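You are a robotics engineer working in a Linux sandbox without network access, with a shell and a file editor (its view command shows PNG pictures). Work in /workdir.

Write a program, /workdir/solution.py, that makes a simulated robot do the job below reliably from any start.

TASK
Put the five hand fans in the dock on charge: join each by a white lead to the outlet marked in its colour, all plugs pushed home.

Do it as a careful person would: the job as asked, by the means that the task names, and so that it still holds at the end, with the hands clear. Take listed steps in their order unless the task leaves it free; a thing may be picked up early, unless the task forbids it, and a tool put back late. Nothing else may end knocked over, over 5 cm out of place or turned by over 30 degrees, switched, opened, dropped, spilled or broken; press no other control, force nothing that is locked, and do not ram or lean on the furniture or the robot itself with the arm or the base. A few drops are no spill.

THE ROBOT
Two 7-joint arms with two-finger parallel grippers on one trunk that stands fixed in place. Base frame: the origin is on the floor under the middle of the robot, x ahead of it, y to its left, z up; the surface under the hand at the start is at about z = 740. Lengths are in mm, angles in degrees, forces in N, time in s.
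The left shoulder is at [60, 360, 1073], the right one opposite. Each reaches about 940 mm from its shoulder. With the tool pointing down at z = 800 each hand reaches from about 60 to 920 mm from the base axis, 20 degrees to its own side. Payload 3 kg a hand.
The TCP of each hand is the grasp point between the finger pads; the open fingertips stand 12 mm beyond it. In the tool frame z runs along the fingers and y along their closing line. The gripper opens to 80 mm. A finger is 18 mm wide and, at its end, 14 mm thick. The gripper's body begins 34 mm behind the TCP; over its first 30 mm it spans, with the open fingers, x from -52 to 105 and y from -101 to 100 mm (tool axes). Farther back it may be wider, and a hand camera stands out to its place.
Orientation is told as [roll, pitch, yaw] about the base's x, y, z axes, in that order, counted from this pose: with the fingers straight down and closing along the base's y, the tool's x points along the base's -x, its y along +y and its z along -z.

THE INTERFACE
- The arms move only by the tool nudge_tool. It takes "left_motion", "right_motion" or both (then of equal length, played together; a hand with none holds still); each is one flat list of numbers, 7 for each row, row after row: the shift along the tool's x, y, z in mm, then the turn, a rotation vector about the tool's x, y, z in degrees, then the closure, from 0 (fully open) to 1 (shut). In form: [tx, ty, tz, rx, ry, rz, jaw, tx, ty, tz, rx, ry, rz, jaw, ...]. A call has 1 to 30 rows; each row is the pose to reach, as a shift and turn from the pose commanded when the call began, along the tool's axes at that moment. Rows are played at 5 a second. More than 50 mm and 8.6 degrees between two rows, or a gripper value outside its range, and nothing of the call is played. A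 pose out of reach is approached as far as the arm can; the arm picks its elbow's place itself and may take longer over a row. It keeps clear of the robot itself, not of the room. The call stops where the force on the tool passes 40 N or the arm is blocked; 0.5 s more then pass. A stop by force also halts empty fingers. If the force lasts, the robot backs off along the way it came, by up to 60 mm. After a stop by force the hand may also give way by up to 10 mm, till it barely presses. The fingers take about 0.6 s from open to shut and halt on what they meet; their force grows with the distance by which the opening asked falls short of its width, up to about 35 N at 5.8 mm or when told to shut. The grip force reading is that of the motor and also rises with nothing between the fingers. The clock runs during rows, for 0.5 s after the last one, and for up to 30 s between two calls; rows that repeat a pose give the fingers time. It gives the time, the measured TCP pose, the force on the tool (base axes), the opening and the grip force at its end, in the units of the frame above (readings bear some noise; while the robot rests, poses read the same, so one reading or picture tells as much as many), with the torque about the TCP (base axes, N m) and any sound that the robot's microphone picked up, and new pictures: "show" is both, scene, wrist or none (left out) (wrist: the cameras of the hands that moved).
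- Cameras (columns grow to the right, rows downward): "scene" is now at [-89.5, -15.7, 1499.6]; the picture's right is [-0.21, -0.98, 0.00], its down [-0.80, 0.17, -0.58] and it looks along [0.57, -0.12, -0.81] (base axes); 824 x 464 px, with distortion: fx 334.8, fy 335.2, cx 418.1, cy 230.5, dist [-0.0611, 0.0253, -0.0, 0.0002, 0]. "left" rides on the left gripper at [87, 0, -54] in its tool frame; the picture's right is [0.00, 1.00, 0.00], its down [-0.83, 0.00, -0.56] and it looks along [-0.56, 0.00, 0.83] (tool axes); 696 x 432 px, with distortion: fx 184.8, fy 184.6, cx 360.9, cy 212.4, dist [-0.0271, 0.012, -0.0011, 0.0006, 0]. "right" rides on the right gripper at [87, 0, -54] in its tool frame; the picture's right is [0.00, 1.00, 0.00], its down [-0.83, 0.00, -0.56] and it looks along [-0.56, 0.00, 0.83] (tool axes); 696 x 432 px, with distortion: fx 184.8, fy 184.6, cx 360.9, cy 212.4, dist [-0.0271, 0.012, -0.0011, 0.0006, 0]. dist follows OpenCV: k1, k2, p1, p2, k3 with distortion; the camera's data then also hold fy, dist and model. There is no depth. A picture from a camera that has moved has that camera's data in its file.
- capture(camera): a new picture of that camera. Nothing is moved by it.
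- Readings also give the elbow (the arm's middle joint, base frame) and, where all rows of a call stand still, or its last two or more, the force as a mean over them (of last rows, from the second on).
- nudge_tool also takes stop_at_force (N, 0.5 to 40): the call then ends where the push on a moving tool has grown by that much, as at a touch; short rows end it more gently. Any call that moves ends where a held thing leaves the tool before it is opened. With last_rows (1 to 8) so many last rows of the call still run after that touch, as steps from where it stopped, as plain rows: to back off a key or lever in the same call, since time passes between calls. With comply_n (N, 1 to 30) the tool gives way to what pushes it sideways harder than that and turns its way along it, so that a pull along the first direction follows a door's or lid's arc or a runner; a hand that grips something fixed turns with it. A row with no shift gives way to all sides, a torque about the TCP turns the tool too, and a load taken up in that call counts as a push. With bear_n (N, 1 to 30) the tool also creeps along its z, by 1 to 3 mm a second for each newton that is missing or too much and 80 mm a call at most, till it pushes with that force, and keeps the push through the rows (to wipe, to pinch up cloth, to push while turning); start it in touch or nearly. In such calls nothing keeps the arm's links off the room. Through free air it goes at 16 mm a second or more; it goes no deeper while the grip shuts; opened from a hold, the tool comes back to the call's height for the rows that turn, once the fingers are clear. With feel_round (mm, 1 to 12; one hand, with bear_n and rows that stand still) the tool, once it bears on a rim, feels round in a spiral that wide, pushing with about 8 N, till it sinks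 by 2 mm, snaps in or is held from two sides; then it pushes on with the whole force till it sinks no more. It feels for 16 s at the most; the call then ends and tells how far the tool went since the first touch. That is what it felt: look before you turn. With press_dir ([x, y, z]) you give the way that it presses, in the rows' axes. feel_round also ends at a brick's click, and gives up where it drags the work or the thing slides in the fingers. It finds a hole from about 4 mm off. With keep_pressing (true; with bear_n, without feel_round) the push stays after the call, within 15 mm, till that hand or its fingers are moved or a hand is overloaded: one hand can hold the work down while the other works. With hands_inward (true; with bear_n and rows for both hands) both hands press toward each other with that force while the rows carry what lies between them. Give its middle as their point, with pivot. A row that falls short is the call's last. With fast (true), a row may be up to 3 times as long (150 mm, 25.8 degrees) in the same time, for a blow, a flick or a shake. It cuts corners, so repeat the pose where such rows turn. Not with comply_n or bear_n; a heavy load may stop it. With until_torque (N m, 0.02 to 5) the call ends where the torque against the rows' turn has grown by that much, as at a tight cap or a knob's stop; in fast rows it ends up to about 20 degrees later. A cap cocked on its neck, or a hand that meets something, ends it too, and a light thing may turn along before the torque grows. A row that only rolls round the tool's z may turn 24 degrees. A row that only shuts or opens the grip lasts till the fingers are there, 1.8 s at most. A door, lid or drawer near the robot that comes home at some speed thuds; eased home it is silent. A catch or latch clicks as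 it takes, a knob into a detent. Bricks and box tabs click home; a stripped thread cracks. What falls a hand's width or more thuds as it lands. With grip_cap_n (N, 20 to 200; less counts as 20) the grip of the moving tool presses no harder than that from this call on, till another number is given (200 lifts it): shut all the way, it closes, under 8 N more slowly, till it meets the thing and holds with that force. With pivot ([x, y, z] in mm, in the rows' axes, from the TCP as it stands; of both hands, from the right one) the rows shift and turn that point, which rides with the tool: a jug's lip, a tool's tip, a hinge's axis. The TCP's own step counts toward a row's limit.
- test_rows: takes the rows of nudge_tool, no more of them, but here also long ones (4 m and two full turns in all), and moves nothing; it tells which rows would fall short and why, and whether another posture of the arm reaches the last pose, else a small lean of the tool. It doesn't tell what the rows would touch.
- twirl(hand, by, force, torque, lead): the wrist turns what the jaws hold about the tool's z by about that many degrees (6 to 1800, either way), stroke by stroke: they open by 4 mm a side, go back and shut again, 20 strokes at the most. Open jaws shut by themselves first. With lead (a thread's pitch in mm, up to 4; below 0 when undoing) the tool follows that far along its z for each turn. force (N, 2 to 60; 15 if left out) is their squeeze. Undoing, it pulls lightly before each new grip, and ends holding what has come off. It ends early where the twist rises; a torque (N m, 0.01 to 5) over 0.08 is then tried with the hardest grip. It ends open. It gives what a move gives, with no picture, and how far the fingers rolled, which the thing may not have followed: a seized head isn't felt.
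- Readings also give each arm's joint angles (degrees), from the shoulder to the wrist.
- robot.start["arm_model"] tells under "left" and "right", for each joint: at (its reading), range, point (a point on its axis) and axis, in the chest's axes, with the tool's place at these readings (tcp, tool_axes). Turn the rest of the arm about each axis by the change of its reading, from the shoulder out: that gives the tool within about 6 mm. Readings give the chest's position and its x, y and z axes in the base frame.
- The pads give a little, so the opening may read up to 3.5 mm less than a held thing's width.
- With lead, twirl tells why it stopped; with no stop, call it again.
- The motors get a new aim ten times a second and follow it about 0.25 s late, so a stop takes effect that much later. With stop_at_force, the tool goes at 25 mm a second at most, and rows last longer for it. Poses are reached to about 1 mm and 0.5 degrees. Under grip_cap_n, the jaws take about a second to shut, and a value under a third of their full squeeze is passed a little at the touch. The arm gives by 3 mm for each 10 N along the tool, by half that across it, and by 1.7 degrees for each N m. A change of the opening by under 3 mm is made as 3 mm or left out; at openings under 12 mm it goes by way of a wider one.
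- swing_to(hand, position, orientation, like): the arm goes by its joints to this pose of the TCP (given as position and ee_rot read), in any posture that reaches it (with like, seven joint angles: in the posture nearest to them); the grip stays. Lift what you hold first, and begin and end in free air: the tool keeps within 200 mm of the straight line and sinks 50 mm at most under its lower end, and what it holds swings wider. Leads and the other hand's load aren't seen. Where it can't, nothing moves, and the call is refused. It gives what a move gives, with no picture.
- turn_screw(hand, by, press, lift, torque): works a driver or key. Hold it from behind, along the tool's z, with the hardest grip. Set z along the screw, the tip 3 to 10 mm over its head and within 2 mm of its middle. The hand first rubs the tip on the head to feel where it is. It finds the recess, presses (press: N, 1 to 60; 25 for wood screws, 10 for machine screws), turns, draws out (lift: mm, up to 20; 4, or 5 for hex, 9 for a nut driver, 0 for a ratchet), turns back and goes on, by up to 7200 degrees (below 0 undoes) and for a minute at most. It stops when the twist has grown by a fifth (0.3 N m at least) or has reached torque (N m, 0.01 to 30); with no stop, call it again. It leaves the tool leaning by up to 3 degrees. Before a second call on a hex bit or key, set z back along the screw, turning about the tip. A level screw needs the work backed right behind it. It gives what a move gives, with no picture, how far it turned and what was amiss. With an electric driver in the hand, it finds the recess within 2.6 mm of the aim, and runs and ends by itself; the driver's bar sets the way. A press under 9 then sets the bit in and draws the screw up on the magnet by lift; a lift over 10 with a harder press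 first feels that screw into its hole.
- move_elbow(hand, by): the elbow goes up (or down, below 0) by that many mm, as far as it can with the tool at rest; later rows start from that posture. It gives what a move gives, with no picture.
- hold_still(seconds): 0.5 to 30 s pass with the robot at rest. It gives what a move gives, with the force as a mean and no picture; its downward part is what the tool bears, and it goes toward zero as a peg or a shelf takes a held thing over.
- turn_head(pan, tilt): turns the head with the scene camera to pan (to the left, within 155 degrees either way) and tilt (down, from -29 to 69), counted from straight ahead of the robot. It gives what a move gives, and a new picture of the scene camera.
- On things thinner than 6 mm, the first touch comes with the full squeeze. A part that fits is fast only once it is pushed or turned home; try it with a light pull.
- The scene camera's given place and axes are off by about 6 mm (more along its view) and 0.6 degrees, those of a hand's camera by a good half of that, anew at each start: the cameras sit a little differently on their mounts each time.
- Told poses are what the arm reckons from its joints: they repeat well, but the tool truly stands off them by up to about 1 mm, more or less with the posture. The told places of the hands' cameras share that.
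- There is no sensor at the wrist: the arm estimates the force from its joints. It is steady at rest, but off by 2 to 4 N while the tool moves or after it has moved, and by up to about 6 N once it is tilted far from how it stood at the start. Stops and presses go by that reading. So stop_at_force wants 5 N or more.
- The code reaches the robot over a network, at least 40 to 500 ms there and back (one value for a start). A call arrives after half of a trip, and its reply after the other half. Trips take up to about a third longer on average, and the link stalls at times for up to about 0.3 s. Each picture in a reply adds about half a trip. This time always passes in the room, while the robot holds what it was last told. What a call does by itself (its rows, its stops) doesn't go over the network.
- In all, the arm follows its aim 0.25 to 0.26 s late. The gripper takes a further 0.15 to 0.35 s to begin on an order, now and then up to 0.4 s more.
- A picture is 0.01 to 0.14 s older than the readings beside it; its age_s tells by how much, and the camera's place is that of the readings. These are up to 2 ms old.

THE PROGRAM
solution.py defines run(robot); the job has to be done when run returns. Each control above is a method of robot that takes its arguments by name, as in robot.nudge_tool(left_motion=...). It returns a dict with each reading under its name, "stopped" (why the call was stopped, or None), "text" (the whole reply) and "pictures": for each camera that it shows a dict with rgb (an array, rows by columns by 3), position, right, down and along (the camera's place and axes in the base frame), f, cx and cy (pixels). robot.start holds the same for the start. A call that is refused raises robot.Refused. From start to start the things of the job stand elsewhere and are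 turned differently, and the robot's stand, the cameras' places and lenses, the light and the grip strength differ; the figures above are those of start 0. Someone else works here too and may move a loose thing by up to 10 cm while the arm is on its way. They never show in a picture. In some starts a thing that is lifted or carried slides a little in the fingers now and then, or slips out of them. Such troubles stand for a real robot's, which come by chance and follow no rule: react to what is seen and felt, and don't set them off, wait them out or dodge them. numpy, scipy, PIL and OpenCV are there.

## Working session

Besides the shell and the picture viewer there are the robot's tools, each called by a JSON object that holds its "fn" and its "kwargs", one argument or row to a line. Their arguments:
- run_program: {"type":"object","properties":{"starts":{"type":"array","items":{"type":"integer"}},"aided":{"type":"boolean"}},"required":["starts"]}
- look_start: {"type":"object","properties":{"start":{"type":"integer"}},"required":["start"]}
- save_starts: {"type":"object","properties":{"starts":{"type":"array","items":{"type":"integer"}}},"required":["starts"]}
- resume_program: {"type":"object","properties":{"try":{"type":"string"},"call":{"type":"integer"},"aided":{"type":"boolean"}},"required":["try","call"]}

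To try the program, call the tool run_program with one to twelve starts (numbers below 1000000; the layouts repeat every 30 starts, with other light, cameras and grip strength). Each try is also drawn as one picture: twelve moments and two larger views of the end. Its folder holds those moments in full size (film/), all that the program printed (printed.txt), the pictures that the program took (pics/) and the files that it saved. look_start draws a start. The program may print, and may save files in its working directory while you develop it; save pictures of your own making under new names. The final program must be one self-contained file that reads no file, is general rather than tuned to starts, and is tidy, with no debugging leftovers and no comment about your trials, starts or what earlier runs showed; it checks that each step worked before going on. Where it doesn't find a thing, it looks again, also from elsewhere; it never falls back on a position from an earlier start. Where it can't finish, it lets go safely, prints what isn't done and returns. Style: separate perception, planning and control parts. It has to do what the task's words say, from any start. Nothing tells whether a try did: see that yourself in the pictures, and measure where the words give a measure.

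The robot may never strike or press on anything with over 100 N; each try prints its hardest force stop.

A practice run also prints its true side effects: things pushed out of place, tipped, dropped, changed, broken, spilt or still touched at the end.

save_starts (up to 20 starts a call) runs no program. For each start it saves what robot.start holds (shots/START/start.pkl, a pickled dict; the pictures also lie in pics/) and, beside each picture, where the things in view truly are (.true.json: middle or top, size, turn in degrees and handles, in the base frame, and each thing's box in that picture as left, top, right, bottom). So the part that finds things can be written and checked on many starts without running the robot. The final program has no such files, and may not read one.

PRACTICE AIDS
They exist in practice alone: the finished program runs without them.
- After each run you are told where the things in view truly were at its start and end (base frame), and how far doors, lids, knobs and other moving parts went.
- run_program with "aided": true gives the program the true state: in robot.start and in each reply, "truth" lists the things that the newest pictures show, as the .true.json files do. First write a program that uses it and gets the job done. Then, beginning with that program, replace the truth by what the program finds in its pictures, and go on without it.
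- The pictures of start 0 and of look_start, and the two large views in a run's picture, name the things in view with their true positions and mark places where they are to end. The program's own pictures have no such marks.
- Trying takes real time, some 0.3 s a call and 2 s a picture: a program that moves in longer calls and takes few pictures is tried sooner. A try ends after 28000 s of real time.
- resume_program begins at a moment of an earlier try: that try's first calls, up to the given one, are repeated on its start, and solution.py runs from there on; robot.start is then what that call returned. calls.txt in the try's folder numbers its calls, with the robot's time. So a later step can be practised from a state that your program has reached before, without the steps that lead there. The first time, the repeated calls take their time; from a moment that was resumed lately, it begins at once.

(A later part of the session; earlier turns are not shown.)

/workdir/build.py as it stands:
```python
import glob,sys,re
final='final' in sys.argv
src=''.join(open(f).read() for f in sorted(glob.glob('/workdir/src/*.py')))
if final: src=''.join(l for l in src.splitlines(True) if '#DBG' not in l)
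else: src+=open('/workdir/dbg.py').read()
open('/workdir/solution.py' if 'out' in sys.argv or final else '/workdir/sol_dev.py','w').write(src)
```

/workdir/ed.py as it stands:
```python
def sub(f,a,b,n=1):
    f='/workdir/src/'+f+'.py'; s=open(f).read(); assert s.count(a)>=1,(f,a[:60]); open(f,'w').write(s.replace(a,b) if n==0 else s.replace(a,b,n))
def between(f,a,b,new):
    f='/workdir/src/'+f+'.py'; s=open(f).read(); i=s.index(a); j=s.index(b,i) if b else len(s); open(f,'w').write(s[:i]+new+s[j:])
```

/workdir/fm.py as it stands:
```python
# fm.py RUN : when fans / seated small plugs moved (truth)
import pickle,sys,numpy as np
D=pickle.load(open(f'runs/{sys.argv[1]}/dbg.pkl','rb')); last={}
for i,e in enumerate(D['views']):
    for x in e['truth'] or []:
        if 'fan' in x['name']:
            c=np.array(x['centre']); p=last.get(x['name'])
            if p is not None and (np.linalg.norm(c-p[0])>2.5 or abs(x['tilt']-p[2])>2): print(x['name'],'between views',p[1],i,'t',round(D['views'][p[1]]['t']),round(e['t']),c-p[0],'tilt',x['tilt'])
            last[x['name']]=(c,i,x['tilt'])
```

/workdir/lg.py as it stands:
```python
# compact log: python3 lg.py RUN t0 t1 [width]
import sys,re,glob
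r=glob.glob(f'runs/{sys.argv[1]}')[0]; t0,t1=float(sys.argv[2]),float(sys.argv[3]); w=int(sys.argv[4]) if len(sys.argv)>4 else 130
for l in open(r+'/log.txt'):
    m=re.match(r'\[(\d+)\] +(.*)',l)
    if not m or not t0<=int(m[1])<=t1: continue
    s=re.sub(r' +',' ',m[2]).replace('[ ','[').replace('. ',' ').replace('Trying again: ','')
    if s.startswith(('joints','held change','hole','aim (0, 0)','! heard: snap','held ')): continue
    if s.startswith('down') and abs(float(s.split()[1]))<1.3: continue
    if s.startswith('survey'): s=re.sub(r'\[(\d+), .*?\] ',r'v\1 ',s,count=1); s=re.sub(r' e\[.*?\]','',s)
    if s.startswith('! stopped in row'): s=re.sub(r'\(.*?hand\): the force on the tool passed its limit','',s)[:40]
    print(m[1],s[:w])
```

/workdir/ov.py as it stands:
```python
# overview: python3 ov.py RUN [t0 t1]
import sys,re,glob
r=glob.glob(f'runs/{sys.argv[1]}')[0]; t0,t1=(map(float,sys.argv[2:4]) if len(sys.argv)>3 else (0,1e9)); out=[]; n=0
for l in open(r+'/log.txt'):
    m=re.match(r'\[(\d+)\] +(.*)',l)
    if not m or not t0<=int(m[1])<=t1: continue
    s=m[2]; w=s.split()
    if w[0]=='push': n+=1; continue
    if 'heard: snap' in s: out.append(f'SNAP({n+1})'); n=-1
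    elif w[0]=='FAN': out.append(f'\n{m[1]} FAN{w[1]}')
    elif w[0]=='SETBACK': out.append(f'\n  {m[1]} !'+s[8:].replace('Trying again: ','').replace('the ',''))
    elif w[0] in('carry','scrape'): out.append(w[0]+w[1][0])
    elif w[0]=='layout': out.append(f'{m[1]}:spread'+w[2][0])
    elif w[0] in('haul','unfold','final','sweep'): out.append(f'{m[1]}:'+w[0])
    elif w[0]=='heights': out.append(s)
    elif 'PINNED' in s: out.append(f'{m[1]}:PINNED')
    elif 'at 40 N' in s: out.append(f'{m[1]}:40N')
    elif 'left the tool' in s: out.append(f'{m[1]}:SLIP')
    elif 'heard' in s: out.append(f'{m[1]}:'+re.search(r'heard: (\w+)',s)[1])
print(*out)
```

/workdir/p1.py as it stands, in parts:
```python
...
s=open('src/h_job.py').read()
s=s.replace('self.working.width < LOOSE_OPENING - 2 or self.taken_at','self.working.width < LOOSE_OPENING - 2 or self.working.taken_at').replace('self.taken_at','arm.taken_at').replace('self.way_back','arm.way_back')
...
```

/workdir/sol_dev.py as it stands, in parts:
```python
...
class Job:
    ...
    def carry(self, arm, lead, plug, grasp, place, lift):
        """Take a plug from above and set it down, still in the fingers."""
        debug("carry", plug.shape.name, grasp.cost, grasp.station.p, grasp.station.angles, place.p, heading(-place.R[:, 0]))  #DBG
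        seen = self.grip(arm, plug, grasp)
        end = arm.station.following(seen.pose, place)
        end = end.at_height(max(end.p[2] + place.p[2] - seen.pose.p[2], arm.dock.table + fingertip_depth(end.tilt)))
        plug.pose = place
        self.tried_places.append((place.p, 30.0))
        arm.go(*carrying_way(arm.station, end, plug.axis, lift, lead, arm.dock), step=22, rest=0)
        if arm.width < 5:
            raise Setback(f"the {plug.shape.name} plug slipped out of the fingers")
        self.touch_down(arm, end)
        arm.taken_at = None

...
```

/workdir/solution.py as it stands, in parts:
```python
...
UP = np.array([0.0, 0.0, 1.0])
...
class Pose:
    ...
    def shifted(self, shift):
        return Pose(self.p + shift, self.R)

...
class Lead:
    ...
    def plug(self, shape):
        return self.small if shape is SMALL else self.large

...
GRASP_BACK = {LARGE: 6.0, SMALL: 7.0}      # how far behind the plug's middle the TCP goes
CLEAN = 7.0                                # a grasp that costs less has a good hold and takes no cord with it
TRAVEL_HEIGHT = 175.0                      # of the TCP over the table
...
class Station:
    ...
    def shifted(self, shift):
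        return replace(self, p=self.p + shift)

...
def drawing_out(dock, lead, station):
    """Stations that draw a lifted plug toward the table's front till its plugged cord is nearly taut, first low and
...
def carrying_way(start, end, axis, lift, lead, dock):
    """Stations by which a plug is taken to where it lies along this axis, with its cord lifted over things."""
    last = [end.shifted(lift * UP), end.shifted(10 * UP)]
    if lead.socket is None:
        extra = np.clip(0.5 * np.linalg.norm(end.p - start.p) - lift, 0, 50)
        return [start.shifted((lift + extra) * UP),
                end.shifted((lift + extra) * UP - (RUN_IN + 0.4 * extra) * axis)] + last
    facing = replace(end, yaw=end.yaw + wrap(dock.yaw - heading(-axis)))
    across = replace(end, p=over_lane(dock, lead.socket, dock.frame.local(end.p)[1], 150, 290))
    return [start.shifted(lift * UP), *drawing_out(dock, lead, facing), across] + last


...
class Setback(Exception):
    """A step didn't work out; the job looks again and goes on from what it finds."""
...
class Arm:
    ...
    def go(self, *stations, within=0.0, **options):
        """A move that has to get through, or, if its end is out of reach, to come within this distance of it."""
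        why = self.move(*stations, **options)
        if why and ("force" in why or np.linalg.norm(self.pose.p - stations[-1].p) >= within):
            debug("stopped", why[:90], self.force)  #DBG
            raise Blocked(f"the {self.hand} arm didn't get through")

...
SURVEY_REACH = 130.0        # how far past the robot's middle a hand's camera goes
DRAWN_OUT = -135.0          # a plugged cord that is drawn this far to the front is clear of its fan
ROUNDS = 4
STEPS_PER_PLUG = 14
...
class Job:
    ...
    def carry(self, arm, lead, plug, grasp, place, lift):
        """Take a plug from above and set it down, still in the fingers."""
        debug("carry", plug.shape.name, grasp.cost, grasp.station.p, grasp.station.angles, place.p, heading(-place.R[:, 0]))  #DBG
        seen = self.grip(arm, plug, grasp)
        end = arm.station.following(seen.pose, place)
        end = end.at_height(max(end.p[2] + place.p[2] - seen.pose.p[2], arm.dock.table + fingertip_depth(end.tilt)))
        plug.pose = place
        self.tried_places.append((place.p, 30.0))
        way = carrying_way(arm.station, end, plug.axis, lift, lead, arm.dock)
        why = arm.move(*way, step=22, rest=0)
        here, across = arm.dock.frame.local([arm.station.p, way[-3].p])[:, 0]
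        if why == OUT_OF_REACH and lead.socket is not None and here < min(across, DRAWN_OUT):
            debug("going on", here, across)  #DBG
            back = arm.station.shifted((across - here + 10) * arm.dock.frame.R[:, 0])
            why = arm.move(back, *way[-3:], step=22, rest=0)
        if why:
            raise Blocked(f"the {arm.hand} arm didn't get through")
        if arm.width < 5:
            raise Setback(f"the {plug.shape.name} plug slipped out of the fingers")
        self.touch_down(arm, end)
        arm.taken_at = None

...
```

```bash
cd /workdir; python3 ov.py 075_start197; python3 lg.py 075_start197 0 700 200 | grep -v "tether\|aim\|survey\|leads\|lane" | head -70; python3 fm.py 075_start197
```

```text
347 FAN1 carryl 
  420 !left arm didn't get through. 
  491 !left arm didn't get through. carryl 573:haul 589:40N carryl SNAP(2) 
703 FAN3 carrys SNAP(2) carryl SNAP(2) 
  868 !Not done: small plug for fan 1 from left isn't home. 
  868 !Not done: small plug for fan 5 from left isn't home. 
  868 !Not done: large plug for fan 1 from left isn't home. 
  868 !Not done: large plug for fan 5 from left isn't home.
347 FAN 1 -168.0
373 leaning False 0.0 -0.02 0.45
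373 carry large 0.0 [329.7 181.7 753.6] [-177.2 0 0 ] [287.9 189.7 744.9] -30.0
389 close 15 l[330 182 745.] h-177 r0 p-0 s0.73 e[0.3 -0.8 -1.3] tilt90
393 down -1.35 [-0.7 -1.6 -0.4]
395 grip 16.2
397 ! left hand out of reach, approached as far as the arm can: row 7 (row 7: joint 4 at its end (1 is at the shoulder); short by 20.0 mm and 0.0 degrees)
397 going on -191.04 -159.85
401 ! left hand out of reach, approached as far as the arm can: row 6 (row 6: joint 1, 4, 7 at its end (1 is at the shoulder); short by 14.0 mm and 4.0 degr
401 ! left hand out of reach, approached as far as the arm can: row 1 (row 1: joint 1, 4, 7 at its end (1 is at the shoulder); short by 16.0 mm and 5.0 degr
402 ! left hand out of reach, approached as far as the arm can: row 1 (row 1: joint 1, 4, 7 at its end (1 is at the shoulder); short by 17.0 mm and 5.0 degr
403 ! left hand out of reach, approached as far as the arm can: row 1 (row 1: joint 1, 4, 7 at its end (1 is at the shoulder); short by 17.0 mm and 5.0 degr
404 ! left hand out of reach, approached as far as the arm can: row 1 (row 1: joint 1, 4, 7 at its end (1 is at the shoulder); short by 17.0 mm and 5.0 degr
405 ! left hand out of reach, approached as far as the arm can: row 1 (row 1: joint 1, 4, 7 at its end (1 is at the shoulder); short by 17.0 mm and 5.0 degr
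405 ! left hand out of reach, approached as far as the arm can: row 1 (row 1: joint 1, 4, 7 at its end (1 is at the shoulder); short by 16.0 mm and 5.0 degr
406 ! left hand out of reach, approached as far as the arm can: row 1 (row 1: joint 1, 4, 7 at its end (1 is at the shoulder); short by 17.0 mm and 5.0 degr
407 ! left hand out of reach, approached as far as the arm can: row 1 (row 1: joint 1, 4, 7 at its end (1 is at the shoulder); short by 16.0 mm and 5.0 degr
408 ! left hand out of reach, approached as far as the arm can: row 1 (row 1: joint 1, 4, 7 at its end (1 is at the shoulder); short by 16.0 mm and 5.0 degr
408 ! left hand out of reach, approached as far as the arm can: row 1 (row 1: joint 1, 4, 7 at its end (1 is at the shoulder); short by 17.0 mm and 5.0 degr
409 ! left hand out of reach, approached as far as the arm can: row 1 (row 1: joint 1, 4, 7 at its end (1 is at the shoulder); short by 16.0 mm and 5.0 degr
410 ! left hand out of reach, approached as far as the arm can: row 1 (row 1: joint 1, 4, 7 at its end (1 is at the shoulder); short by 16.0 mm and 5.0 degr
411 ! left hand out of reach, approached as far as the arm can: row 1 (row 1: joint 1, 4, 7 at its end (1 is at the shoulder); short by 16.0 mm and 5.0 degr
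412 ! left hand out of reach, approached as far as the arm can: row 1 (row 1: joint 1, 4, 7 at its end (1 is at the shoulder); short by 16.0 mm and 5.0 degr
412 ! left hand out of reach, approached as far as the arm can: row 1 (row 1: joint 1, 4, 7 at its end (1 is at the shoulder); short by 16.0 mm and 5.0 degr
413 ! left hand out of reach, approached as far as the arm can: row 1 (row 1: joint 1, 4, 7 at its end (1 is at the shoulder); short by 16.0 mm and 5.0 degr
414 ! left hand out of reach, approached as far as the arm can: row 1 (row 1: joint 1, 4, 7 at its end (1 is at the shoulder); short by 17.0 mm and 5.0 degr
415 ! left hand out of reach, approached as far as the arm can: row 1 (row 1: joint 1, 4, 7 at its end (1 is at the shoulder); short by 16.0 mm and 5.0 degr
416 ! left hand out of reach, approached as far as the arm can: row 1 (row 1: joint 1, 4, 7 at its end (1 is at the shoulder); short by 16.0 mm and 4.0 degr
416 ! left hand out of reach, approached as far as the arm can: row 1 (row 1: joint 1, 4, 7 at its end (1 is at the shoulder); short by 16.0 mm and 4.0 degr
417 ! left hand out of reach, approached as far as the arm can: row 1 (row 1: joint 1, 4, 7 at its end (1 is at the shoulder); short by 16.0 mm and 4.0 degr
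418 ! left hand out of reach, approached as far as the arm can: row 1 (row 1: joint 1, 4, 7 at its end (1 is at the shoulder); short by 16.0 mm and 4.0 degr
419 ! left hand out of reach, approached as far as the arm can: row 1 (row 1: joint 1, 4, 7 at its end (1 is at the shoulder); short by 17.0 mm and 4.0 degr
419 ! left hand out of reach, approached as far as the arm can: row 1 (row 1: joint 1, 4, 7 at its end (1 is at the shoulder); short by 17.0 mm and 4.0 degr
420 ! left hand out of reach, approached as far as the arm can: row 1 (row 1: joint 1, 4, 7 at its end (1 is at the shoulder); short by 17.0 mm and 4.0 degr
420 SETBACK the left arm didn't get through.
421 ! left hand out of reach, approached as far as the arm can: row 2 (row 2: joint 1, 4, 7 at its end (1 is at the shoulder); short by 18.0 mm and 0.0 degr
450 leaning False 89.97 0.0 0.45
450 roll -68 [21.3 0 0 ]
462 close 21 l[317 201 749.] h-159 r90 p0 s0.56 e[-2.2 -1.3 0.6] tilt90
468 grip 8.4
472 ! left hand out of reach, approached as far as the arm can: row 15 (row 15: the arm would meet the robot's body; short by 1.0 mm and 7.0 degrees)
472 ! left hand out of reach, approached as far as the arm can: row 1 (row 1: the arm would meet the robot's body; short by 1.0 mm and 7.0 degrees)
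473 ! left hand out of reach, approached as far as the arm can: row 1 (row 1: the arm would meet the robot's body; short by 1.0 mm and 7.0 degrees)
474 ! left hand out of reach, approached as far as the arm can: row 1 (row 1: the arm would meet the robot's body; short by 1.0 mm and 7.0 degrees)
475 ! left hand out of reach, approached as far as the arm can: row 1 (row 1: the arm would meet the robot's body; short by 1.0 mm and 7.0 degrees)
476 ! left hand out of reach, approached as far as the arm can: row 1 (row 1: the arm would meet the robot's body; short by 1.0 mm and 7.0 degrees)
476 ! left hand out of reach, approached as far as the arm can: row 1 (row 1: the arm would meet the robot's body; short by 1.0 mm and 7.0 degrees)
477 ! left hand out of reach, approached as far as the arm can: row 1 (row 1: the arm would meet the robot's body; short by 1.0 mm and 7.0 degrees)
478 ! left hand out of reach, approached as far as the arm can: row 1 (row 1: the arm would meet the robot's body; short by 1.0 mm and 7.0 degrees)
479 ! left hand out of reach, approached as far as the arm can: row 1 (row 1: the arm would meet the robot's body; short by 1.0 mm and 7.0 degrees)
480 ! left hand out of reach, approached as far as the arm can: row 1 (row 1: the arm would meet the robot's body; short by 1.0 mm and 7.0 degrees)
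480 ! left hand out of reach, approached as far as the arm can: row 1 (row 1: the arm would meet the robot's body; short by 1.0 mm and 7.0 degrees)
481 ! left hand out of reach, approached as far as the arm can: row 1 (row 1: the arm would meet the robot's body; short by 1.0 mm and 7.0 degrees)
482 ! left hand out of reach, approached as far as the arm can: row 1 (row 1: the arm would meet the robot's body; short by 1.0 mm and 7.0 degrees)
483 ! left hand out of reach, approached as far as the arm can: row 1 (row 1: the arm would meet the robot's body; short by 1.0 mm and 7.0 degrees)
484 ! left hand out of reach, approached as far as the arm can: row 1 (row 1: the arm would meet the robot's body; short by 1.0 mm and 7.0 degrees)
484 ! left hand out of reach, approached as far as the arm can: row 1 (row 1: the arm would meet the robot's body; short by 1.0 mm and 7.0 degrees)
485 ! left hand out of reach, approached as far as the arm can: row 1 (row 1: the arm would meet the robot's body; short by 1.0 mm and 7.0 degrees)
486 ! left hand out of reach, approached as far as the arm can: row 1 (row 1: the arm would meet the robot's body; short by 1.0 mm and 7.0 degrees)
487 ! left hand out of reach, approached as far as the arm can: row 1 (row 1: the arm would meet the robot's body; short by 1.0 mm and 7.0 degrees)
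487 ! left hand out of reach, approached as far as the arm can: row 1 (row 1: the arm would meet the robot's body; short by 1.0 mm and 7.0 degrees)
488 ! left hand out of reach, approached as far as the arm can: row 1 (row 1: the arm would meet the robot's body; short by 1.0 mm and 7.0 degrees)
489 ! left hand out of reach, approached as far as the arm can: row 1 (row 1: the arm would meet the robot's body; short by 1.0 mm and 7.0 degrees)
490 ! left hand out of reach, approached as far as the arm can: row 1 (row 1: the arm would meet the robot's body; short by 1.0 mm and 7.0 degrees)
491 ! left hand out of reach, approached as far as the arm can: row 1 (row 1: the arm would meet the robot's body; short by 1.0 mm and 7.0 degrees)
491 ! left hand out of reach, approached as far as the arm can: row 1 (row 1: the arm would meet the robot's body; short by 1.0 mm and 7.0 degrees)
491 stopped out of reach [-0.3 -1 -0.8]
491 SETBACK the left arm didn't get through.
492 ! left hand out of reach, approached as far as the arm can: row 1 (row 1: the arm would meet the robot's body; short by 15.0 mm and 0.0 degrees)
493 ! left hand out of reach, approached as far as the arm can: row 1 (row 1: the arm would meet the robot's body; short by 30.0 mm and 0.0 degrees)
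```

```bash
cd /workdir && cat > /tmp/e.py <<'E'
from ed import *
between('h_job','''        way = carrying_way(arm.station, end, plug.axis, lift, lead, arm.dock)
''','''        if arm.width < 5:
            raise Setback(f"the {plug.shape.name} plug slipped out''','''        arm.go(*carrying_way(arm.station, end, plug.axis, lift, lead, arm.dock), step=22, rest=0)
''')
sub('h_job','''DRAWN_OUT = -135.0          # a plugged cord that is drawn this far to the front is clear of its fan
''','')
sub('f_plan','''    return [start.shifted(lift * UP), *drawing_out(dock, lead, facing), across] + last
''','''    outward = [*drawing_out(dock, lead, facing), across]
    if outward[0].p[0] < NEAR_TRUNK:
        outward = [replace(s, tilt=-25 * np.cos(np.radians(s.yaw - dock.yaw))) for s in outward]
    return [start.shifted(lift * UP)] + outward + last
''')
sub('f_plan','''CLEAN = 7.0 ''','''NEAR_TRUNK = 260.0                         # nearer than this the wrist must lean away from the robot to have room
CLEAN = 7.0 ''')
E
PYTHONPATH=. python3 /tmp/e.py; diff -r src_069 src; python3 build.py out && python3 -m py_compile solution.py
```

```text
diff -r src_069/f_plan.py src/f_plan.py
10a11
> NEAR_TRUNK = 260.0                         # nearer than this the wrist must lean away from the robot to have room
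526c527,530
<     return [start.shifted(lift * UP), *drawing_out(dock, lead, facing), across] + last
---
>     outward = [*drawing_out(dock, lead, facing), across]
>     if outward[0].p[0] < NEAR_TRUNK:
>         outward = [replace(s, tilt=-25 * np.cos(np.radians(s.yaw - dock.yaw))) for s in outward]
>     return [start.shifted(lift * UP)] + outward + last
diff -r src_069/h_job.py src/h_job.py
569,571c569,572
<         A plug snaps in some way before it is home. If the hand goes deeper without that, or far forward, the plug is
<         turning in the fingers, and more pushing would only kink its cord."""
<         shape, tried, since_snap = held.shape, [lean] * int(depth < 4.5), 0
---
>         A plug snaps in some way before it is home; near home, leaning would only lever it out again. If the hand goes
>         deeper without the snap, or far forward, the plug is turning in the fingers, and more pushing would kink its
>         cord."""
>         full, tried, since_snap = held.shape.tip[0], [lean] * int(depth < 4.5), 0
574c575,576
<             if arm.snapped and (depth > shape.tip[0] - 0.9 or since_snap > 4):
---
>             drawn_up = arm.force[2] < -3.5      # by the hand's giving way after the push
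>             if arm.snapped and (depth > full - 0.9 and not drawn_up or since_snap > 3):
576c578
<             if not arm.snapped and (depth > shape.tip[0] + 1.3 or abs(drift) > 3.2):
---
>             if not arm.snapped and (depth > full + 1.3 or abs(drift) > 3.2):
578,580c580,583
<             wanted = lean + 2.5 * drift * (abs(drift) > 1.2) - 1
<             lean = min(LEANS, key=lambda other: abs(other - wanted) + 7 * tried.count(other))
<             tried.append(lean)
---
>             if not arm.snapped or depth < full - 2.5:
>                 wanted = lean + 2.5 * drift * (abs(drift) > 1.2) - 1
>                 lean = min(LEANS, key=lambda other: abs(other - wanted) + 7 * tried.count(other))
>                 tried.append(lean)
```

{"fn": "run_program", "kwargs": {
  "starts": [197,227,248],
  "aided": true
}}

```text
start 197: the program ran to its end; ended at 905 s after 569 calls; force stops 1, the hardest at 40 N; side effects: none; picture: runs/076_start197/film.png
truly, at the start (base frame, mm): white lead middle [374.0, 352.0, 743.0]; large plug middle [375.0, 243.0, 744.0], turned -175.0 degrees; small plug middle [413.0, 247.0, 744.0], turned -168.0 degrees; white lead middle [320.0, 382.0, 743.0]; large plug middle [285.0, 277.0, 744.0], turned 171.0 degrees; small plug middle [322.0, 271.0, 744.0], turned 172.0 degrees; white lead middle [311.0, -64.0, 742.0]; large plug middle [301.0, 47.0, 744.0], turned -4.0 degrees; small plug middle [339.0, 44.0, 744.0], turned -4.0 degrees; white lead middle [413.0, -299.0, 742.0]; large plug middle [390.0, -190.0, 744.0], turned 2.0 degrees; small plug middle [428.0, -189.0, 744.0], turned 2.0 degrees; white lead middle [335.0, -277.0, 742.0]; large plug middle [320.0, -167.0, 744.0], turned -2.0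 degrees; small plug middle [358.0, -168.0, 744.0], turned -2.0 degrees; yellow hand fan middle [547.0, 260.0, 769.0], turned -90.0 degrees
truly, at the end (base frame, mm): white lead middle [499.0, 181.0, 804.0]; large plug middle [420.0, 85.0, 788.0], turned -90.0 degrees; small plug middle [537.0, 260.0, 794.0], turned 90.0 degrees; white lead middle [482.0, 189.0, 795.0]; large plug middle [419.0, 130.0, 788.0], turned 90.0 degrees; small plug middle [537.0, 150.0, 794.0], turned 91.0 degrees; white lead middle [496.0, -19.0, 809.0]; large plug middle [420.0, 40.0, 788.0], turned 89.0 degrees; small plug middle [537.0, 40.0, 794.0], turned 89.0 degrees; white lead middle [522.0, -76.0, 814.0]; large plug middle [421.0, -5.0, 788.0], turned -90.0 degrees; small plug middle [538.0, -180.0, 794.0], turned 89.0 degrees; white lead middle [495.0, -106.0, 798.0]; large plug middle [419.0, -50.0, 788.0], turned 90.0 degrees; small plug middle [537.0, -70.0, 794.0], turned 90.0 degrees; yellow hand fan middle [547.0, 260.0, 769.0], turned -90.0 degrees
seated 10 setbacks 0

start 227: the program ran to its end; ended at 1279 s after 693 calls; force stops 0; side effects: none; picture: runs/076_start227/film.png
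truly, at the start (base frame, mm): white lead middle [374.0, 352.0, 743.0]; large plug middle [375.0, 243.0, 744.0], turned -175.0 degrees; small plug middle [413.0, 247.0, 744.0], turned -168.0 degrees; white lead middle [320.0, 382.0, 743.0]; large plug middle [285.0, 277.0, 744.0], turned 171.0 degrees; small plug middle [322.0, 271.0, 744.0], turned 172.0 degrees; white lead middle [311.0, -64.0, 742.0]; large plug middle [301.0, 47.0, 744.0], turned -4.0 degrees; small plug middle [339.0, 44.0, 744.0], turned -4.0 degrees; white lead middle [413.0, -299.0, 742.0]; large plug middle [390.0, -190.0, 744.0], turned 2.0 degrees; small plug middle [428.0, -189.0, 744.0], turned 2.0 degrees; white lead middle [335.0, -277.0, 742.0]; large plug middle [320.0, -167.0, 744.0], turned -2.0 degrees; small plug middle [358.0, -168.0, 744.0], turned -2.0 degrees; yellow hand fan middle [547.0, 260.0, 769.0], turned -90.0 degrees
truly, at the end (base frame, mm): white lead middle [465.0, 202.0, 806.0]; large plug middle [420.0, 85.0, 788.0], turned 90.0 degrees; small plug middle [537.0, 259.0, 794.0], turned 92.0 degrees; white lead middle [481.0, 188.0, 793.0]; large plug middle [419.0, 130.0, 788.0], turned 90.0 degrees; small plug middle [537.0, 149.0, 794.0], turned 91.0 degrees; white lead middle [498.0, -18.0, 809.0]; large plug middle [420.0, 40.0, 788.0], turned 90.0 degrees; small plug middle [538.0, 41.0, 794.0], turned 89.0 degrees; white lead middle [521.0, -74.0, 817.0]; large plug middle [420.0, -5.0, 788.0], turned -91.0 degrees; small plug middle [537.0, -180.0, 794.0], turned 90.0 degrees; white lead middle [488.0, -107.0, 799.0]; large plug middle [419.0, -50.0, 788.0], turned 90.0 degrees; small plug middle [538.0, -70.0, 794.0], turned 89.0 degrees; yellow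 hand fan middle [547.0, 260.0, 769.0], turned -90.0 degrees
seated 10 setbacks 3

start 248: the program ran to its end; ended at 1139 s after 716 calls; force stops 2, the hardest at 40 N; side effects: none; picture: runs/076_start248/film.png
truly, at the start (base frame, mm): white lead middle [411.0, 353.0, 742.0]; large plug middle [384.0, 246.0, 744.0], turned 176.0 degrees; small plug middle [422.0, 243.0, 744.0], turned 176.0 degrees; white lead middle [330.0, 402.0, 742.0]; large plug middle [310.0, 294.0, 744.0], turned 180.0 degrees; small plug middle [348.0, 293.0, 744.0], turned 180.0 degrees; white lead middle [332.0, 69.0, 742.0]; large plug middle [302.0, 176.0, 744.0], turned 6.0 degrees; small plug middle [340.0, 180.0, 744.0], turned 6.0 degrees; white lead middle [399.0, -238.0, 743.0]; large plug middle [386.0, -132.0, 744.0], turned -4.0 degrees; small plug middle [424.0, -126.0, 744.0], turned -6.0 degrees; white lead middle [360.0, -320.0, 743.0]; large plug middle [315.0, -213.0, 744.0], turned 14.0 degrees; small plug middle [360.0, -214.0, 744.0], turned 16.0 degrees; orange hand fan middle [547.0, -180.0, 769.0], turned -90.0 degrees
truly, at the end (base frame, mm): white lead middle [516.0, 155.0, 809.0]; large plug middle [420.0, 85.0, 788.0], turned -90.0 degrees; small plug middle [538.0, 260.0, 794.0], turned 91.0 degrees; white lead middle [480.0, 134.0, 805.0]; large plug middle [420.0, 130.0, 788.0], turned -90.0 degrees; small plug middle [536.0, 150.0, 794.0], turned 91.0 degrees; white lead middle [487.0, -7.0, 807.0]; large plug middle [419.0, 40.0, 788.0], turned 89.0 degrees; small plug middle [537.0, 40.0, 794.0], turned 89.0 degrees; white lead middle [448.0, -107.0, 843.0]; large plug middle [420.0, -5.0, 788.0], turned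 -90.0 degrees; small plug middle [537.0, -180.0, 794.0], turned 91.0 degrees; white lead middle [468.0, -96.0, 801.0]; large plug middle [420.0, -50.0, 788.0], turned 90.0 degrees; small plug middle [537.0, -70.0, 794.0], turned 90.0 degrees; yellow hand fan middle [547.0, 260.0, 769.0], turned -90.0 degrees
seated 10 setbacks 0
```

```bash
cd /workdir; for s in 197 227 248; do echo "== $s"; python3 ov.py 076_start$s; python3 fm.py 076_start$s | head -5; done
```

```text
== 197

74 FAN2 carrys SNAP(3) carryl SNAP(2) 
248 FAN1 SNAP(2) carryl SNAP(2) 
397 FAN3 carrys SNAP(2) carryl SNAP(2) 
554 FAN0 carrys SNAP(1) SNAP(3) 
695 FAN4 714:spreadl SNAP(2) carryl 856:40N SNAP(2) 901:final
== 227

86 FAN2 carrys SNAP(2) carryl SNAP(2) 
278 FAN1 SNAP(2) carryl SNAP(2) 
449 FAN3 carrys SNAP(2) carryl carryl SNAP(3) 
697 FAN0 SNAP(2) scrapel 
  800 !left arm didn't get through. scrapel 
  837 !left arm didn't get through. scrapel 
  876 !left arm didn't get through. 920:haul carryl SNAP(2) 
1045 FAN4 1066:spreadl SNAP(2) SNAP(2) 1273:final
== 248

76 FAN2 carrys 113:40N SNAP(2) carryl carryl SNAP(11) 
330 FAN1 SNAP(2) carryl SNAP(2) 
484 FAN3 carrys 528:40N SNAP(2) carryl carryl SNAP(3) 
725 FAN0 740:spreadl SNAP(1) carryl SNAP(5) 
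929 FAN4 945:spreadl SNAP(2) carryl SNAP(2) 1134:final
```

```bash
cd /workdir && cp -r src src_076 && python3 build.py final && awk 'length>120' solution.py | wc -l; python3 -m py_compile solution.py && grep -n -i "debug\|DBG\|truth\|pickle" solution.py; diff final_070.py solution.py | grep -c '^[<>]'; cp solution.py final_077.py; md5sum solution.py
```

```text
0
25
24df33a02eac3eb791bf7957a9d8d7f9  solution.py
```

{"fn": "run_program", "kwargs": {
  "starts": [310,311,312,313,314,315,316,317,318,319]
}}

```text
start 310: the program ran to its end; ended at 3267 s after 2005 calls; force stops 0; side effects: none; picture: runs/077_start310/film.png
truly, at the start (base frame, mm): white lead middle [519.0, 273.0, 742.0]; large plug middle [477.0, 171.0, 744.0], turned 168.0 degrees; small plug middle [514.0, 162.0, 744.0], turned 168.0 degrees; white lead middle [414.0, 269.0, 742.0]; large plug middle [398.0, 159.0, 744.0], turned -178.0 degrees; small plug middle [436.0, 160.0, 744.0], turned -178.0 degrees; white lead middle [430.0, -151.0, 742.0]; large plug middle [416.0, -67.0, 744.0], turned 12.0 degrees; small plug middle [453.0, -59.0, 744.0], turned 12.0 degrees; white lead middle [508.0, -365.0, 743.0]; large plug middle [485.0, -265.0, 745.0], turned -6.0 degrees; small plug middle [515.0, -249.0, 744.0], turned 3.0 degrees; white lead middle [452.0, -328.0, 742.0]; large plug middle [398.0, -230.0, 744.0], turned 21.0 degrees; small plug middle [432.0, -220.0, 744.0], turned 17.0 degrees; orange hand fan middle [647.0, -280.0, 769.0], turned -90.0 degrees
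truly, at the end (base frame, mm): white lead middle [607.0, 75.0, 817.0]; large plug middle [520.0, -15.0, 788.0], turned -90.0 degrees; small plug middle [637.0, 160.0, 794.0], turned 90.0 degrees; white lead middle [584.0, 87.0, 795.0]; large plug middle [519.0, 30.0, 788.0], turned 90.0 degrees; small plug middle [637.0, 50.0, 794.0], turned 91.0 degrees; white lead middle [580.0, -28.0, 817.0]; large plug middle [520.0, -60.0, 788.0], turned -90.0 degrees; small plug middle [636.0, -60.0, 794.0], turned 88.0 degrees; white lead middle [602.0, -201.0, 804.0]; large plug middle [520.0, -105.0, 788.0], turned -90.0 degrees; small plug middle [638.0, -281.0, 794.0], turned 89.0 degrees; white lead middle [584.0, -209.0, 799.0]; large plug middle [520.0, -150.0, 788.0], turned 90.0 degrees; small plug middle [637.0, -170.0, 794.0], turned 89.0 degrees
Trying again: the large plug didn't go into its hole.
Trying again: the fingers didn't shut cleanly on the large plug.
Trying again: the fingers didn't shut cleanly on the large plug.
Trying again: the fingers didn't shut cleanly on the large plug.
Trying again: the fingers didn't shut cleanly on the large plug.
Trying again: the fingers didn't shut cleanly on the large plug.
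Trying again: the large plug didn't go into its hole.
Trying again: the large plug isn't in sight.
Trying again: the right arm didn't get through.

start 311: the program ran to its end; ended at 1646 s after 874 calls; force stops 0; side effects: none; picture: runs/077_start311/film.png
truly, at the start (base frame, mm): white lead middle [548.0, 311.0, 742.0]; large plug middle [523.0, 202.0, 744.0], turned -178.0 degrees; small plug middle [561.0, 202.0, 744.0], turned -178.0 degrees; white lead middle [445.0, 406.0, 742.0]; large plug middle [479.0, 300.0, 744.0], turned -152.0 degrees; small plug middle [513.0, 318.0, 744.0], turned -152.0 degrees; white lead middle [455.0, 22.0, 742.0]; large plug middle [441.0, 132.0, 744.0], turned -2.0 degrees; small plug middle [479.0, 131.0, 744.0], turned -2.0 degrees; white lead middle [528.0, -257.0, 742.0]; large plug middle [529.0, -146.0, 744.0], turned -9.0 degrees; small plug middle [566.0, -152.0, 744.0], turned -11.0 degrees; white lead middle [483.0, -325.0, 743.0]; large plug middle [447.0, -215.0, 744.0], turned 12.0 degrees; small plug middle [473.0, -221.0, 744.0], turned 19.0 degrees; yellow hand fan middle [697.0, 260.0, 769.0], turned -90.0 degrees
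truly, at the end (base frame, mm): white lead middle [649.0, 180.0, 805.0]; large plug middle [570.0, 85.0, 788.0], turned -90.0 degrees; small plug middle [687.0, 261.0, 794.0], turned 91.0 degrees; white lead middle [638.0, 187.0, 797.0]; large plug middle [570.0, 130.0, 788.0], turned 90.0 degrees; small plug middle [688.0, 150.0, 794.0], turned 90.0 degrees; white lead middle [648.0, -18.0, 809.0]; large plug middle [570.0, 40.0, 788.0], turned 90.0 degrees; small plug middle [688.0, 40.0, 794.0], turned 89.0 degrees; white lead middle [621.0, -126.0, 810.0]; large plug middle [570.0, -5.0, 788.0], turned 91.0 degrees; small plug middle [686.0, -180.0, 794.0], turned 89.0 degrees; white lead middle [640.0, -107.0, 799.0]; large plug middle [570.0, -50.0, 788.0], turned 89.0 degrees; small plug middle [688.0, -70.0, 794.0], turned 89.0 degrees

start 312: the program ran to its end; ended at 1346 s after 749 calls; force stops 1, the hardest at 40 N; side effects: none; picture: runs/077_start312/film.png
truly, at the start (base frame, mm): white lead middle [578.0, 284.0, 743.0]; large plug middle [528.0, 185.0, 745.0], turned 164.0 degrees; small plug middle [567.0, 173.0, 744.0], turned 163.0 degrees; white lead middle [528.0, 189.0, 742.0]; large plug middle [446.0, 114.0, 744.0], turned 142.0 degrees; small plug middle [476.0, 91.0, 744.0], turned 143.0 degrees; white lead middle [478.0, -186.0, 742.0]; large plug middle [459.0, -87.0, 744.0], turned 21.0 degrees; small plug middle [494.0, -73.0, 744.0], turned 21.0 degrees; white lead middle [534.0, -313.0, 742.0]; large plug middle [497.0, -207.0, 744.0], turned 4.0 degrees; small plug middle [535.0, -204.0, 744.0], turned 3.0 degrees; white lead middle [481.0, -422.0, 742.0]; large plug middle [456.0, -314.0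, 744.0], turned 3.0 degrees; small plug middle [494.0, -312.0, 744.0], turned 3.0 degrees; orange hand fan middle [697.0, -280.0, 769.0], turned -90.0 degrees
truly, at the end (base frame, mm): white lead middle [645.0, 82.0, 804.0]; large plug middle [570.0, -15.0, 788.0], turned -89.0 degrees; small plug middle [688.0, 160.0, 794.0], turned 92.0 degrees; white lead middle [639.0, 87.0, 796.0]; large plug middle [570.0, 30.0, 788.0], turned 90.0 degrees; small plug middle [687.0, 50.0, 794.0], turned 91.0 degrees; white lead middle [634.0, -123.0, 807.0]; large plug middle [570.0, -60.0, 788.0], turned 90.0 degrees; small plug middle [687.0, -60.0, 794.0], turned 90.0 degrees; white lead middle [620.0, -221.0, 809.0]; large plug middle [571.0, -105.0, 788.0], turned 90.0 degrees; small plug middle [687.0, -281.0, 794.0], turned 89.0 degrees; white lead middle [643.0, -206.0, 798.0]; large plug middle [570.0, -150.0, 788.0], turned 90.0 degrees; small plug middle [686.0, -170.0, 794.0], turned 90.0 degrees
Trying again: the large plug isn't in sight.

start 313: the program ran to its end; ended at 1240 s after 633 calls; force stops 0; side effects: none; picture: runs/077_start313/film.png
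truly, at the start (base frame, mm): white lead middle [532.0, 232.0, 742.0]; large plug middle [488.0, 133.0, 744.0], turned 160.0 degrees; small plug middle [523.0, 120.0, 744.0], turned 160.0 degrees; white lead middle [435.0, 177.0, 742.0]; large plug middle [390.0, 76.0, 744.0], turned 166.0 degrees; small plug middle [427.0, 67.0, 744.0], turned 166.0 degrees; white lead middle [459.0, -133.0, 742.0]; large plug middle [416.0, -33.0, 744.0], turned 20.0 degrees; small plug middle [452.0, -20.0, 744.0], turned 20.0 degrees; white lead middle [472.0, -380.0, 743.0]; large plug middle [480.0, -267.0, 744.0], turned -14.0 degrees; small plug middle [515.0, -280.0, 744.0], turned -12.0 degrees; white lead middle [454.0, -441.0, 743.0]; large plug middle [393.0, -348.0, 744.0], turned 24.0 degrees; small plug middle [427.0, -333.0, 744.0], turned 23.0 degrees; yellow hand fan middle [647.0, 110.0, 769.0], turned -90.0 degrees
truly, at the end (base frame, mm): white lead middle [607.0, 15.0, 820.0]; large plug middle [520.0, -66.0, 789.0], turned -89.0 degrees; small plug middle [638.0, 110.0, 794.0], turned 90.0 degrees; white lead middle [587.0, 37.0, 797.0]; large plug middle [520.0, -20.0, 788.0], turned 89.0 degrees; small plug middle [636.0, -1.0, 794.0], turned 91.0 degrees; white lead middle [596.0, -169.0, 808.0]; large plug middle [520.0, -110.0, 788.0], turned 90.0 degrees; small plug middle [637.0, -111.0, 794.0], turned 89.0 degrees; white lead middle [569.0, -276.0, 810.0]; large plug middle [520.0, -155.0, 788.0], turned 91.0 degrees; small plug middle [637.0, -330.0, 794.0], turned 90.0 degrees; white lead middle [593.0, -257.0, 799.0]; large plug middle [520.0, -200.0, 788.0], turned 92.0 degrees; small plug middle [636.0, -220.0, 794.0], turned 89.0 degrees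; orange hand fan middle [647.0, -330.0, 769.0], turned -90.0 degrees

start 314: the program ran to its end; ended at 1169 s after 642 calls; force stops 0; side effects: none; picture: runs/077_start314/film.png
truly, at the start (base frame, mm): white lead middle [501.0, 303.0, 742.0]; large plug middle [490.0, 192.0, 744.0], turned -175.0 degrees; small plug middle [528.0, 195.0, 744.0], turned -175.0 degrees; white lead middle [433.0, 287.0, 742.0]; large plug middle [387.0, 186.0, 744.0], turned 165.0 degrees; small plug middle [424.0, 176.0, 744.0], turned 165.0 degrees; white lead middle [413.0, -44.0, 742.0]; large plug middle [384.0, 63.0, 744.0], turned 5.0 degrees; small plug middle [422.0, 67.0, 744.0], turned 5.0 degrees; white lead middle [513.0, -295.0, 742.0]; large plug middle [481.0, -191.0, 744.0], turned 13.0 degrees; small plug middle [518.0, -182.0, 744.0], turned 13.0 degrees; white lead middle [440.0, -382.0, 742.0]; large plug middle [389.0, -283.0, 744.0], turned 17.0 degrees; small plug middle [426.0, -271.0, 744.0], turned 17.0 degrees; yellow hand fan middle [647.0, 210.0, 769.0], turned -90.0 degrees
truly, at the end (base frame, mm): white lead middle [608.0, 119.0, 821.0]; large plug middle [521.0, 34.0, 788.0], turned -90.0 degrees; small plug middle [638.0, 210.0, 794.0], turned 91.0 degrees; white lead middle [591.0, 137.0, 796.0]; large plug middle [520.0, 80.0, 788.0], turned 90.0 degrees; small plug middle [638.0, 99.0, 794.0], turned 91.0 degrees; white lead middle [600.0, -51.0, 801.0]; large plug middle [520.0, -10.0, 788.0], turned 91.0 degrees; small plug middle [638.0, -9.0, 794.0], turned 90.0 degrees; white lead middle [569.0, -171.0, 811.0]; large plug middle [520.0, -55.0, 788.0], turned 90.0 degrees; small plug middle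 [637.0, -230.0, 794.0], turned 89.0 degrees; white lead middle [582.0, -107.0, 811.0]; large plug middle [520.0, -100.0, 788.0], turned -90.0 degrees; small plug middle [638.0, -120.0, 794.0], turned 89.0 degrees

start 315: the program ran to its end; ended at 1410 s after 822 calls; force stops 0; side effects: none; picture: runs/077_start315/film.png
truly, at the start (base frame, mm): white lead middle [486.0, 404.0, 744.0]; large plug middle [487.0, 293.0, 745.0], turned -170.0 degrees; small plug middle [524.0, 300.0, 744.0], turned -171.0 degrees; white lead middle [467.0, 347.0, 743.0]; large plug middle [391.0, 266.0, 744.0], turned 149.0 degrees; small plug middle [424.0, 246.0, 744.0], turned 147.0 degrees; white lead middle [458.0, -2.0, 750.0]; large plug middle [414.0, 30.0, 744.0], turned 29.0 degrees; small plug middle [448.0, 48.0, 744.0], turned 28.0 degrees; white lead middle [512.0, -218.0, 742.0]; large plug middle [490.0, -109.0, 744.0], turned 2.0 degrees; small plug middle [528.0, -108.0, 744.0], turned 2.0 degrees; white lead middle [407.0, -182.0, 742.0]; large plug middle [411.0, -71.0, 744.0], turned -12.0 degrees; small plug middle [448.0, -79.0, 744.0], turned -12.0 degrees; orange hand fan middle [647.0, -130.0, 769.0], turned -90.0 degrees
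truly, at the end (base frame, mm): white lead middle [564.0, 250.0, 808.0]; large plug middle [519.0, 135.0, 788.0], turned 90.0 degrees; small plug middle [637.0, 309.0, 794.0], turned -89.0 degrees; white lead middle [598.0, 136.0, 811.0]; large plug middle [520.0, 180.0, 788.0], turned -90.0 degrees; small plug middle [637.0, 200.0, 794.0], turned 91.0 degrees; white lead middle [563.0, 109.0, 803.0]; large plug middle [520.0, 89.0, 788.0], turned 90.0 degrees; small plug middle [636.0, 91.0, 794.0], turned 87.0 degrees; white lead middle [608.0, -45.0, 818.0]; large plug middle [521.0, 45.0, 788.0], turned -89.0 degrees; small plug middle [637.0, -130.0, 794.0], turned 90.0 degrees; white lead middle [588.0, -57.0, 799.0]; large plug middle [520.0, 0.0, 788.0], turned 89.0 degrees; small plug middle [637.0, -21.0, 794.0], turned 89.0 degrees
Trying again: the large plug isn't in sight.
Trying again: the large plug isn't in sight.
Trying again: the large plug didn't go into its hole.

start 316: the program ran to its end; ended at 1658 s after 832 calls; force stops 0; side effects: none; picture: runs/077_start316/film.png
truly, at the start (base frame, mm): white lead middle [564.0, 319.0, 742.0]; large plug middle [541.0, 210.0, 744.0], turned 178.0 degrees; small plug middle [579.0, 209.0, 744.0], turned 178.0 degrees; white lead middle [488.0, 363.0, 742.0]; large plug middle [435.0, 266.0, 744.0], turned 161.0 degrees; small plug middle [471.0, 253.0, 744.0], turned 161.0 degrees; white lead middle [457.0, -67.0, 742.0]; large plug middle [430.0, 41.0, 744.0], turned 4.0 degrees; small plug middle [468.0, 43.0, 744.0], turned 4.0 degrees; white lead middle [530.0, -262.0, 742.0]; large plug middle [528.0, -151.0, 744.0], turned -9.0 degrees; small plug middle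 [565.0, -156.0, 744.0], turned -9.0 degrees; white lead middle [473.0, -325.0, 742.0]; large plug middle [452.0, -216.0, 744.0], turned 1.0 degrees; small plug middle [490.0, -215.0, 744.0], turned 1.0 degrees; orange hand fan middle [697.0, -180.0, 769.0], turned -90.0 degrees
truly, at the end (base frame, mm): white lead middle [659.0, 172.0, 827.0]; large plug middle [570.0, 85.0, 788.0], turned -90.0 degrees; small plug middle [688.0, 260.0, 794.0], turned 90.0 degrees; white lead middle [638.0, 188.0, 797.0]; large plug middle [570.0, 130.0, 788.0], turned 89.0 degrees; small plug middle [688.0, 150.0, 794.0], turned 91.0 degrees; white lead middle [643.0, -7.0, 809.0]; large plug middle [571.0, 40.0, 788.0], turned 90.0 degrees; small plug middle [686.0, 41.0, 794.0], turned 90.0 degrees; white lead middle [621.0, -120.0, 807.0]; large plug middle [571.0, -5.0, 788.0], turned 89.0 degrees; small plug middle [688.0, -180.0, 794.0], turned 90.0 degrees; white lead middle [652.0, -107.0, 797.0]; large plug middle [571.0, -50.0, 788.0], turned 89.0 degrees; small plug middle [688.0, -69.0, 794.0], turned 89.0 degrees
Trying again: the small plug isn't in sight.
Trying again: the right arm didn't get through.

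start 317: the program ran to its end; ended at 1525 s after 953 calls; force stops 0; side effects: none; picture: runs/077_start317/film.png
truly, at the start (base frame, mm): white lead middle [374.0, 352.0, 743.0]; large plug middle [375.0, 243.0, 744.0], turned -175.0 degrees; small plug middle [413.0, 247.0, 744.0], turned -168.0 degrees; white lead middle [320.0, 382.0, 743.0]; large plug middle [285.0, 277.0, 744.0], turned 171.0 degrees; small plug middle [322.0, 271.0, 744.0], turned 172.0 degrees; white lead middle [311.0, -64.0, 742.0]; large plug middle [301.0, 47.0, 744.0], turned -4.0 degrees; small plug middle [339.0, 44.0, 744.0], turned -4.0 degrees; white lead middle [413.0, -299.0, 742.0]; large plug middle [390.0, -190.0, 744.0], turned 2.0 degrees; small plug middle [428.0, -189.0, 744.0], turned 2.0 degrees; white lead middle [335.0, -277.0, 742.0]; large plug middle [320.0, -167.0, 744.0], turned -2.0 degrees; small plug middle [358.0, -168.0, 744.0], turned -2.0 degrees; orange hand fan middle [547.0, -180.0, 769.0], turned -90.0 degrees
truly, at the end (base frame, mm): white lead middle [464.0, 203.0, 801.0]; large plug middle [420.0, 85.0, 788.0], turned 90.0 degrees; small plug middle [536.0, 259.0, 794.0], turned 91.0 degrees; white lead middle [382.0, 493.0, 827.0]; large plug middle [344.0, 490.0, 782.0], turned -64.0 degrees; small plug middle [356.0, 481.0, 785.0], turned -151.0 degrees; white lead middle [494.0, 55.0, 812.0]; large plug middle [420.0, 40.0, 788.0], turned -89.0 degrees; small plug middle [537.0, 40.0, 794.0], turned 88.0 degrees; white lead middle [508.0, -95.0, 817.0]; large plug middle [420.0, -5.0, 788.0], turned -90.0 degrees; small plug middle [537.0, -180.0, 794.0], turned 91.0 degrees; white lead middle [492.0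, -107.0, 799.0]; large plug middle [420.0, -50.0, 788.0], turned 90.0 degrees; small plug middle [538.0, -70.0, 794.0], turned 88.0 degrees; blue hand fan middle [350.0, 491.0, 761.0], turned 26.0 degrees
Trying again: the large plug isn't in sight.
Trying again: the large plug's cord can't be told from one that is plugged in.
Trying again: the large plug's cord can't be told from one that is plugged in.
Trying again: the large plug's cord can't be told from one that is plugged in.
Trying again: the large plug's cord can't be told from one that is plugged in.
Trying again: the large plug's cord can't be told from one that is plugged in.
The small plug of fan 2 from the left has come out.
Not done: the small plug for fan 2 from the left isn't home.
Not done: the large plug for fan 2 from the left isn't home.

start 318: the program ran to its end; ended at 1631 s after 956 calls; force stops 1, the hardest at 40 N; side effects: none; picture: runs/077_start318/film.png
truly, at the start (base frame, mm): white lead middle [496.0, 287.0, 742.0]; large plug middle [485.0, 177.0, 744.0], turned -176.0 degrees; small plug middle [523.0, 179.0, 744.0], turned -176.0 degrees; white lead middle [416.0, 343.0, 742.0]; large plug middle [417.0, 232.0, 744.0], turned -170.0 degrees; small plug middle [454.0, 238.0, 744.0], turned -170.0 degrees; white lead middle [423.0, -119.0, 748.0]; large plug middle [415.0, -62.0, 744.0], turned 28.0 degrees; small plug middle [449.0, -44.0, 744.0], turned 28.0 degrees; white lead middle [505.0, -353.0, 742.0]; large plug middle [477.0, -245.0, 744.0], turned 4.0 degrees; small plug middle [515.0, -242.0, 744.0], turned 4.0 degrees; white lead middle [454.0, -291.0, 742.0]; large plug middle [422.0, -189.0, 744.0], turned 18.0 degrees; small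 plug middle [458.0, -177.0, 744.0], turned 18.0 degrees; orange hand fan middle [647.0, -230.0, 769.0], turned -90.0 degrees
truly, at the end (base frame, mm): white lead middle [608.0, 118.0, 822.0]; large plug middle [520.0, 35.0, 788.0], turned -90.0 degrees; small plug middle [638.0, 211.0, 794.0], turned 92.0 degrees; white lead middle [587.0, 137.0, 797.0]; large plug middle [520.0, 80.0, 788.0], turned 90.0 degrees; small plug middle [638.0, 100.0, 794.0], turned 92.0 degrees; white lead middle [599.0, 28.0, 802.0]; large plug middle [521.0, -10.0, 788.0], turned -90.0 degrees; small plug middle [636.0, -9.0, 794.0], turned 91.0 degrees; white lead middle [566.0, -175.0, 810.0]; large plug middle [520.0, -55.0, 788.0], turned 90.0 degrees; small plug middle [636.0, -230.0, 794.0], turned 89.0 degrees; white lead middle [584.0, -161.0, 798.0]; large plug middle [520.0, -100.0, 788.0], turned 89.0 degrees; small plug middle [637.0, -120.0, 794.0], turned 90.0 degrees
Trying again: the small plug didn't go into its hole.
Trying again: the small plug didn't get to its hole.

start 319: the program ran to its end; ended at 1532 s after 831 calls; force stops 1, the hardest at 40 N; side effects: none; picture: runs/077_start319/film.png
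truly, at the start (base frame, mm): white lead middle [533.0, 326.0, 742.0]; large plug middle [531.0, 215.0, 744.0], turned -171.0 degrees; small plug middle [568.0, 221.0, 744.0], turned -171.0 degrees; white lead middle [450.0, 249.0, 742.0]; large plug middle [438.0, 139.0, 744.0], turned -177.0 degrees; small plug middle [476.0, 141.0, 744.0], turned -177.0 degrees; white lead middle [477.0, -132.0, 742.0]; large plug middle [446.0, -51.0, 744.0], turned 21.0 degrees; small plug middle [482.0, -37.0, 744.0], turned 21.0 degrees; white lead middle [513.0, -336.0, 742.0]; large plug middle [528.0, -226.0, 744.0], turned -18.0 degrees; small plug middle [564.0, -238.0, 744.0], turned -18.0 degrees; white lead middle [434.0, -312.0, 742.0]; large plug middle [445.0, -201.0, 745.0], turned -16.0 degrees; small plug middle [482.0, -211.0, 744.0], turned -16.0 degrees; yellow hand fan middle [697.0, 210.0, 769.0], turned -90.0 degrees
truly, at the end (base frame, mm): white lead middle [647.0, 132.0, 804.0]; large plug middle [570.0, 35.0, 788.0], turned -89.0 degrees; small plug middle [687.0, 210.0, 794.0], turned 92.0 degrees; white lead middle [640.0, 137.0, 797.0]; large plug middle [570.0, 80.0, 788.0], turned 90.0 degrees; small plug middle [688.0, 99.0, 794.0], turned 91.0 degrees; white lead middle [646.0, -66.0, 804.0]; large plug middle [571.0, -10.0, 788.0], turned 90.0 degrees; small plug middle [687.0, -10.0, 794.0], turned 89.0 degrees; white lead middle [619.0, -174.0, 810.0]; large plug middle [570.0, -55.0, 788.0], turned 91.0 degrees; small plug middle [687.0, -230.0, 794.0], turned 88.0 degrees; white lead middle [639.0, -158.0, 799.0]; large plug middle [570.0, -100.0, 788.0], turned 90.0 degrees; small plug middle [687.0, -120.0, 794.0], turned 89.0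 degrees
Trying again: the large plug didn't get to its hole.
Trying again: the large plug's cord can't be told from one that is plugged in.
Trying again: the fingers missed the cord.
Trying again: the large plug isn't in sight.
```

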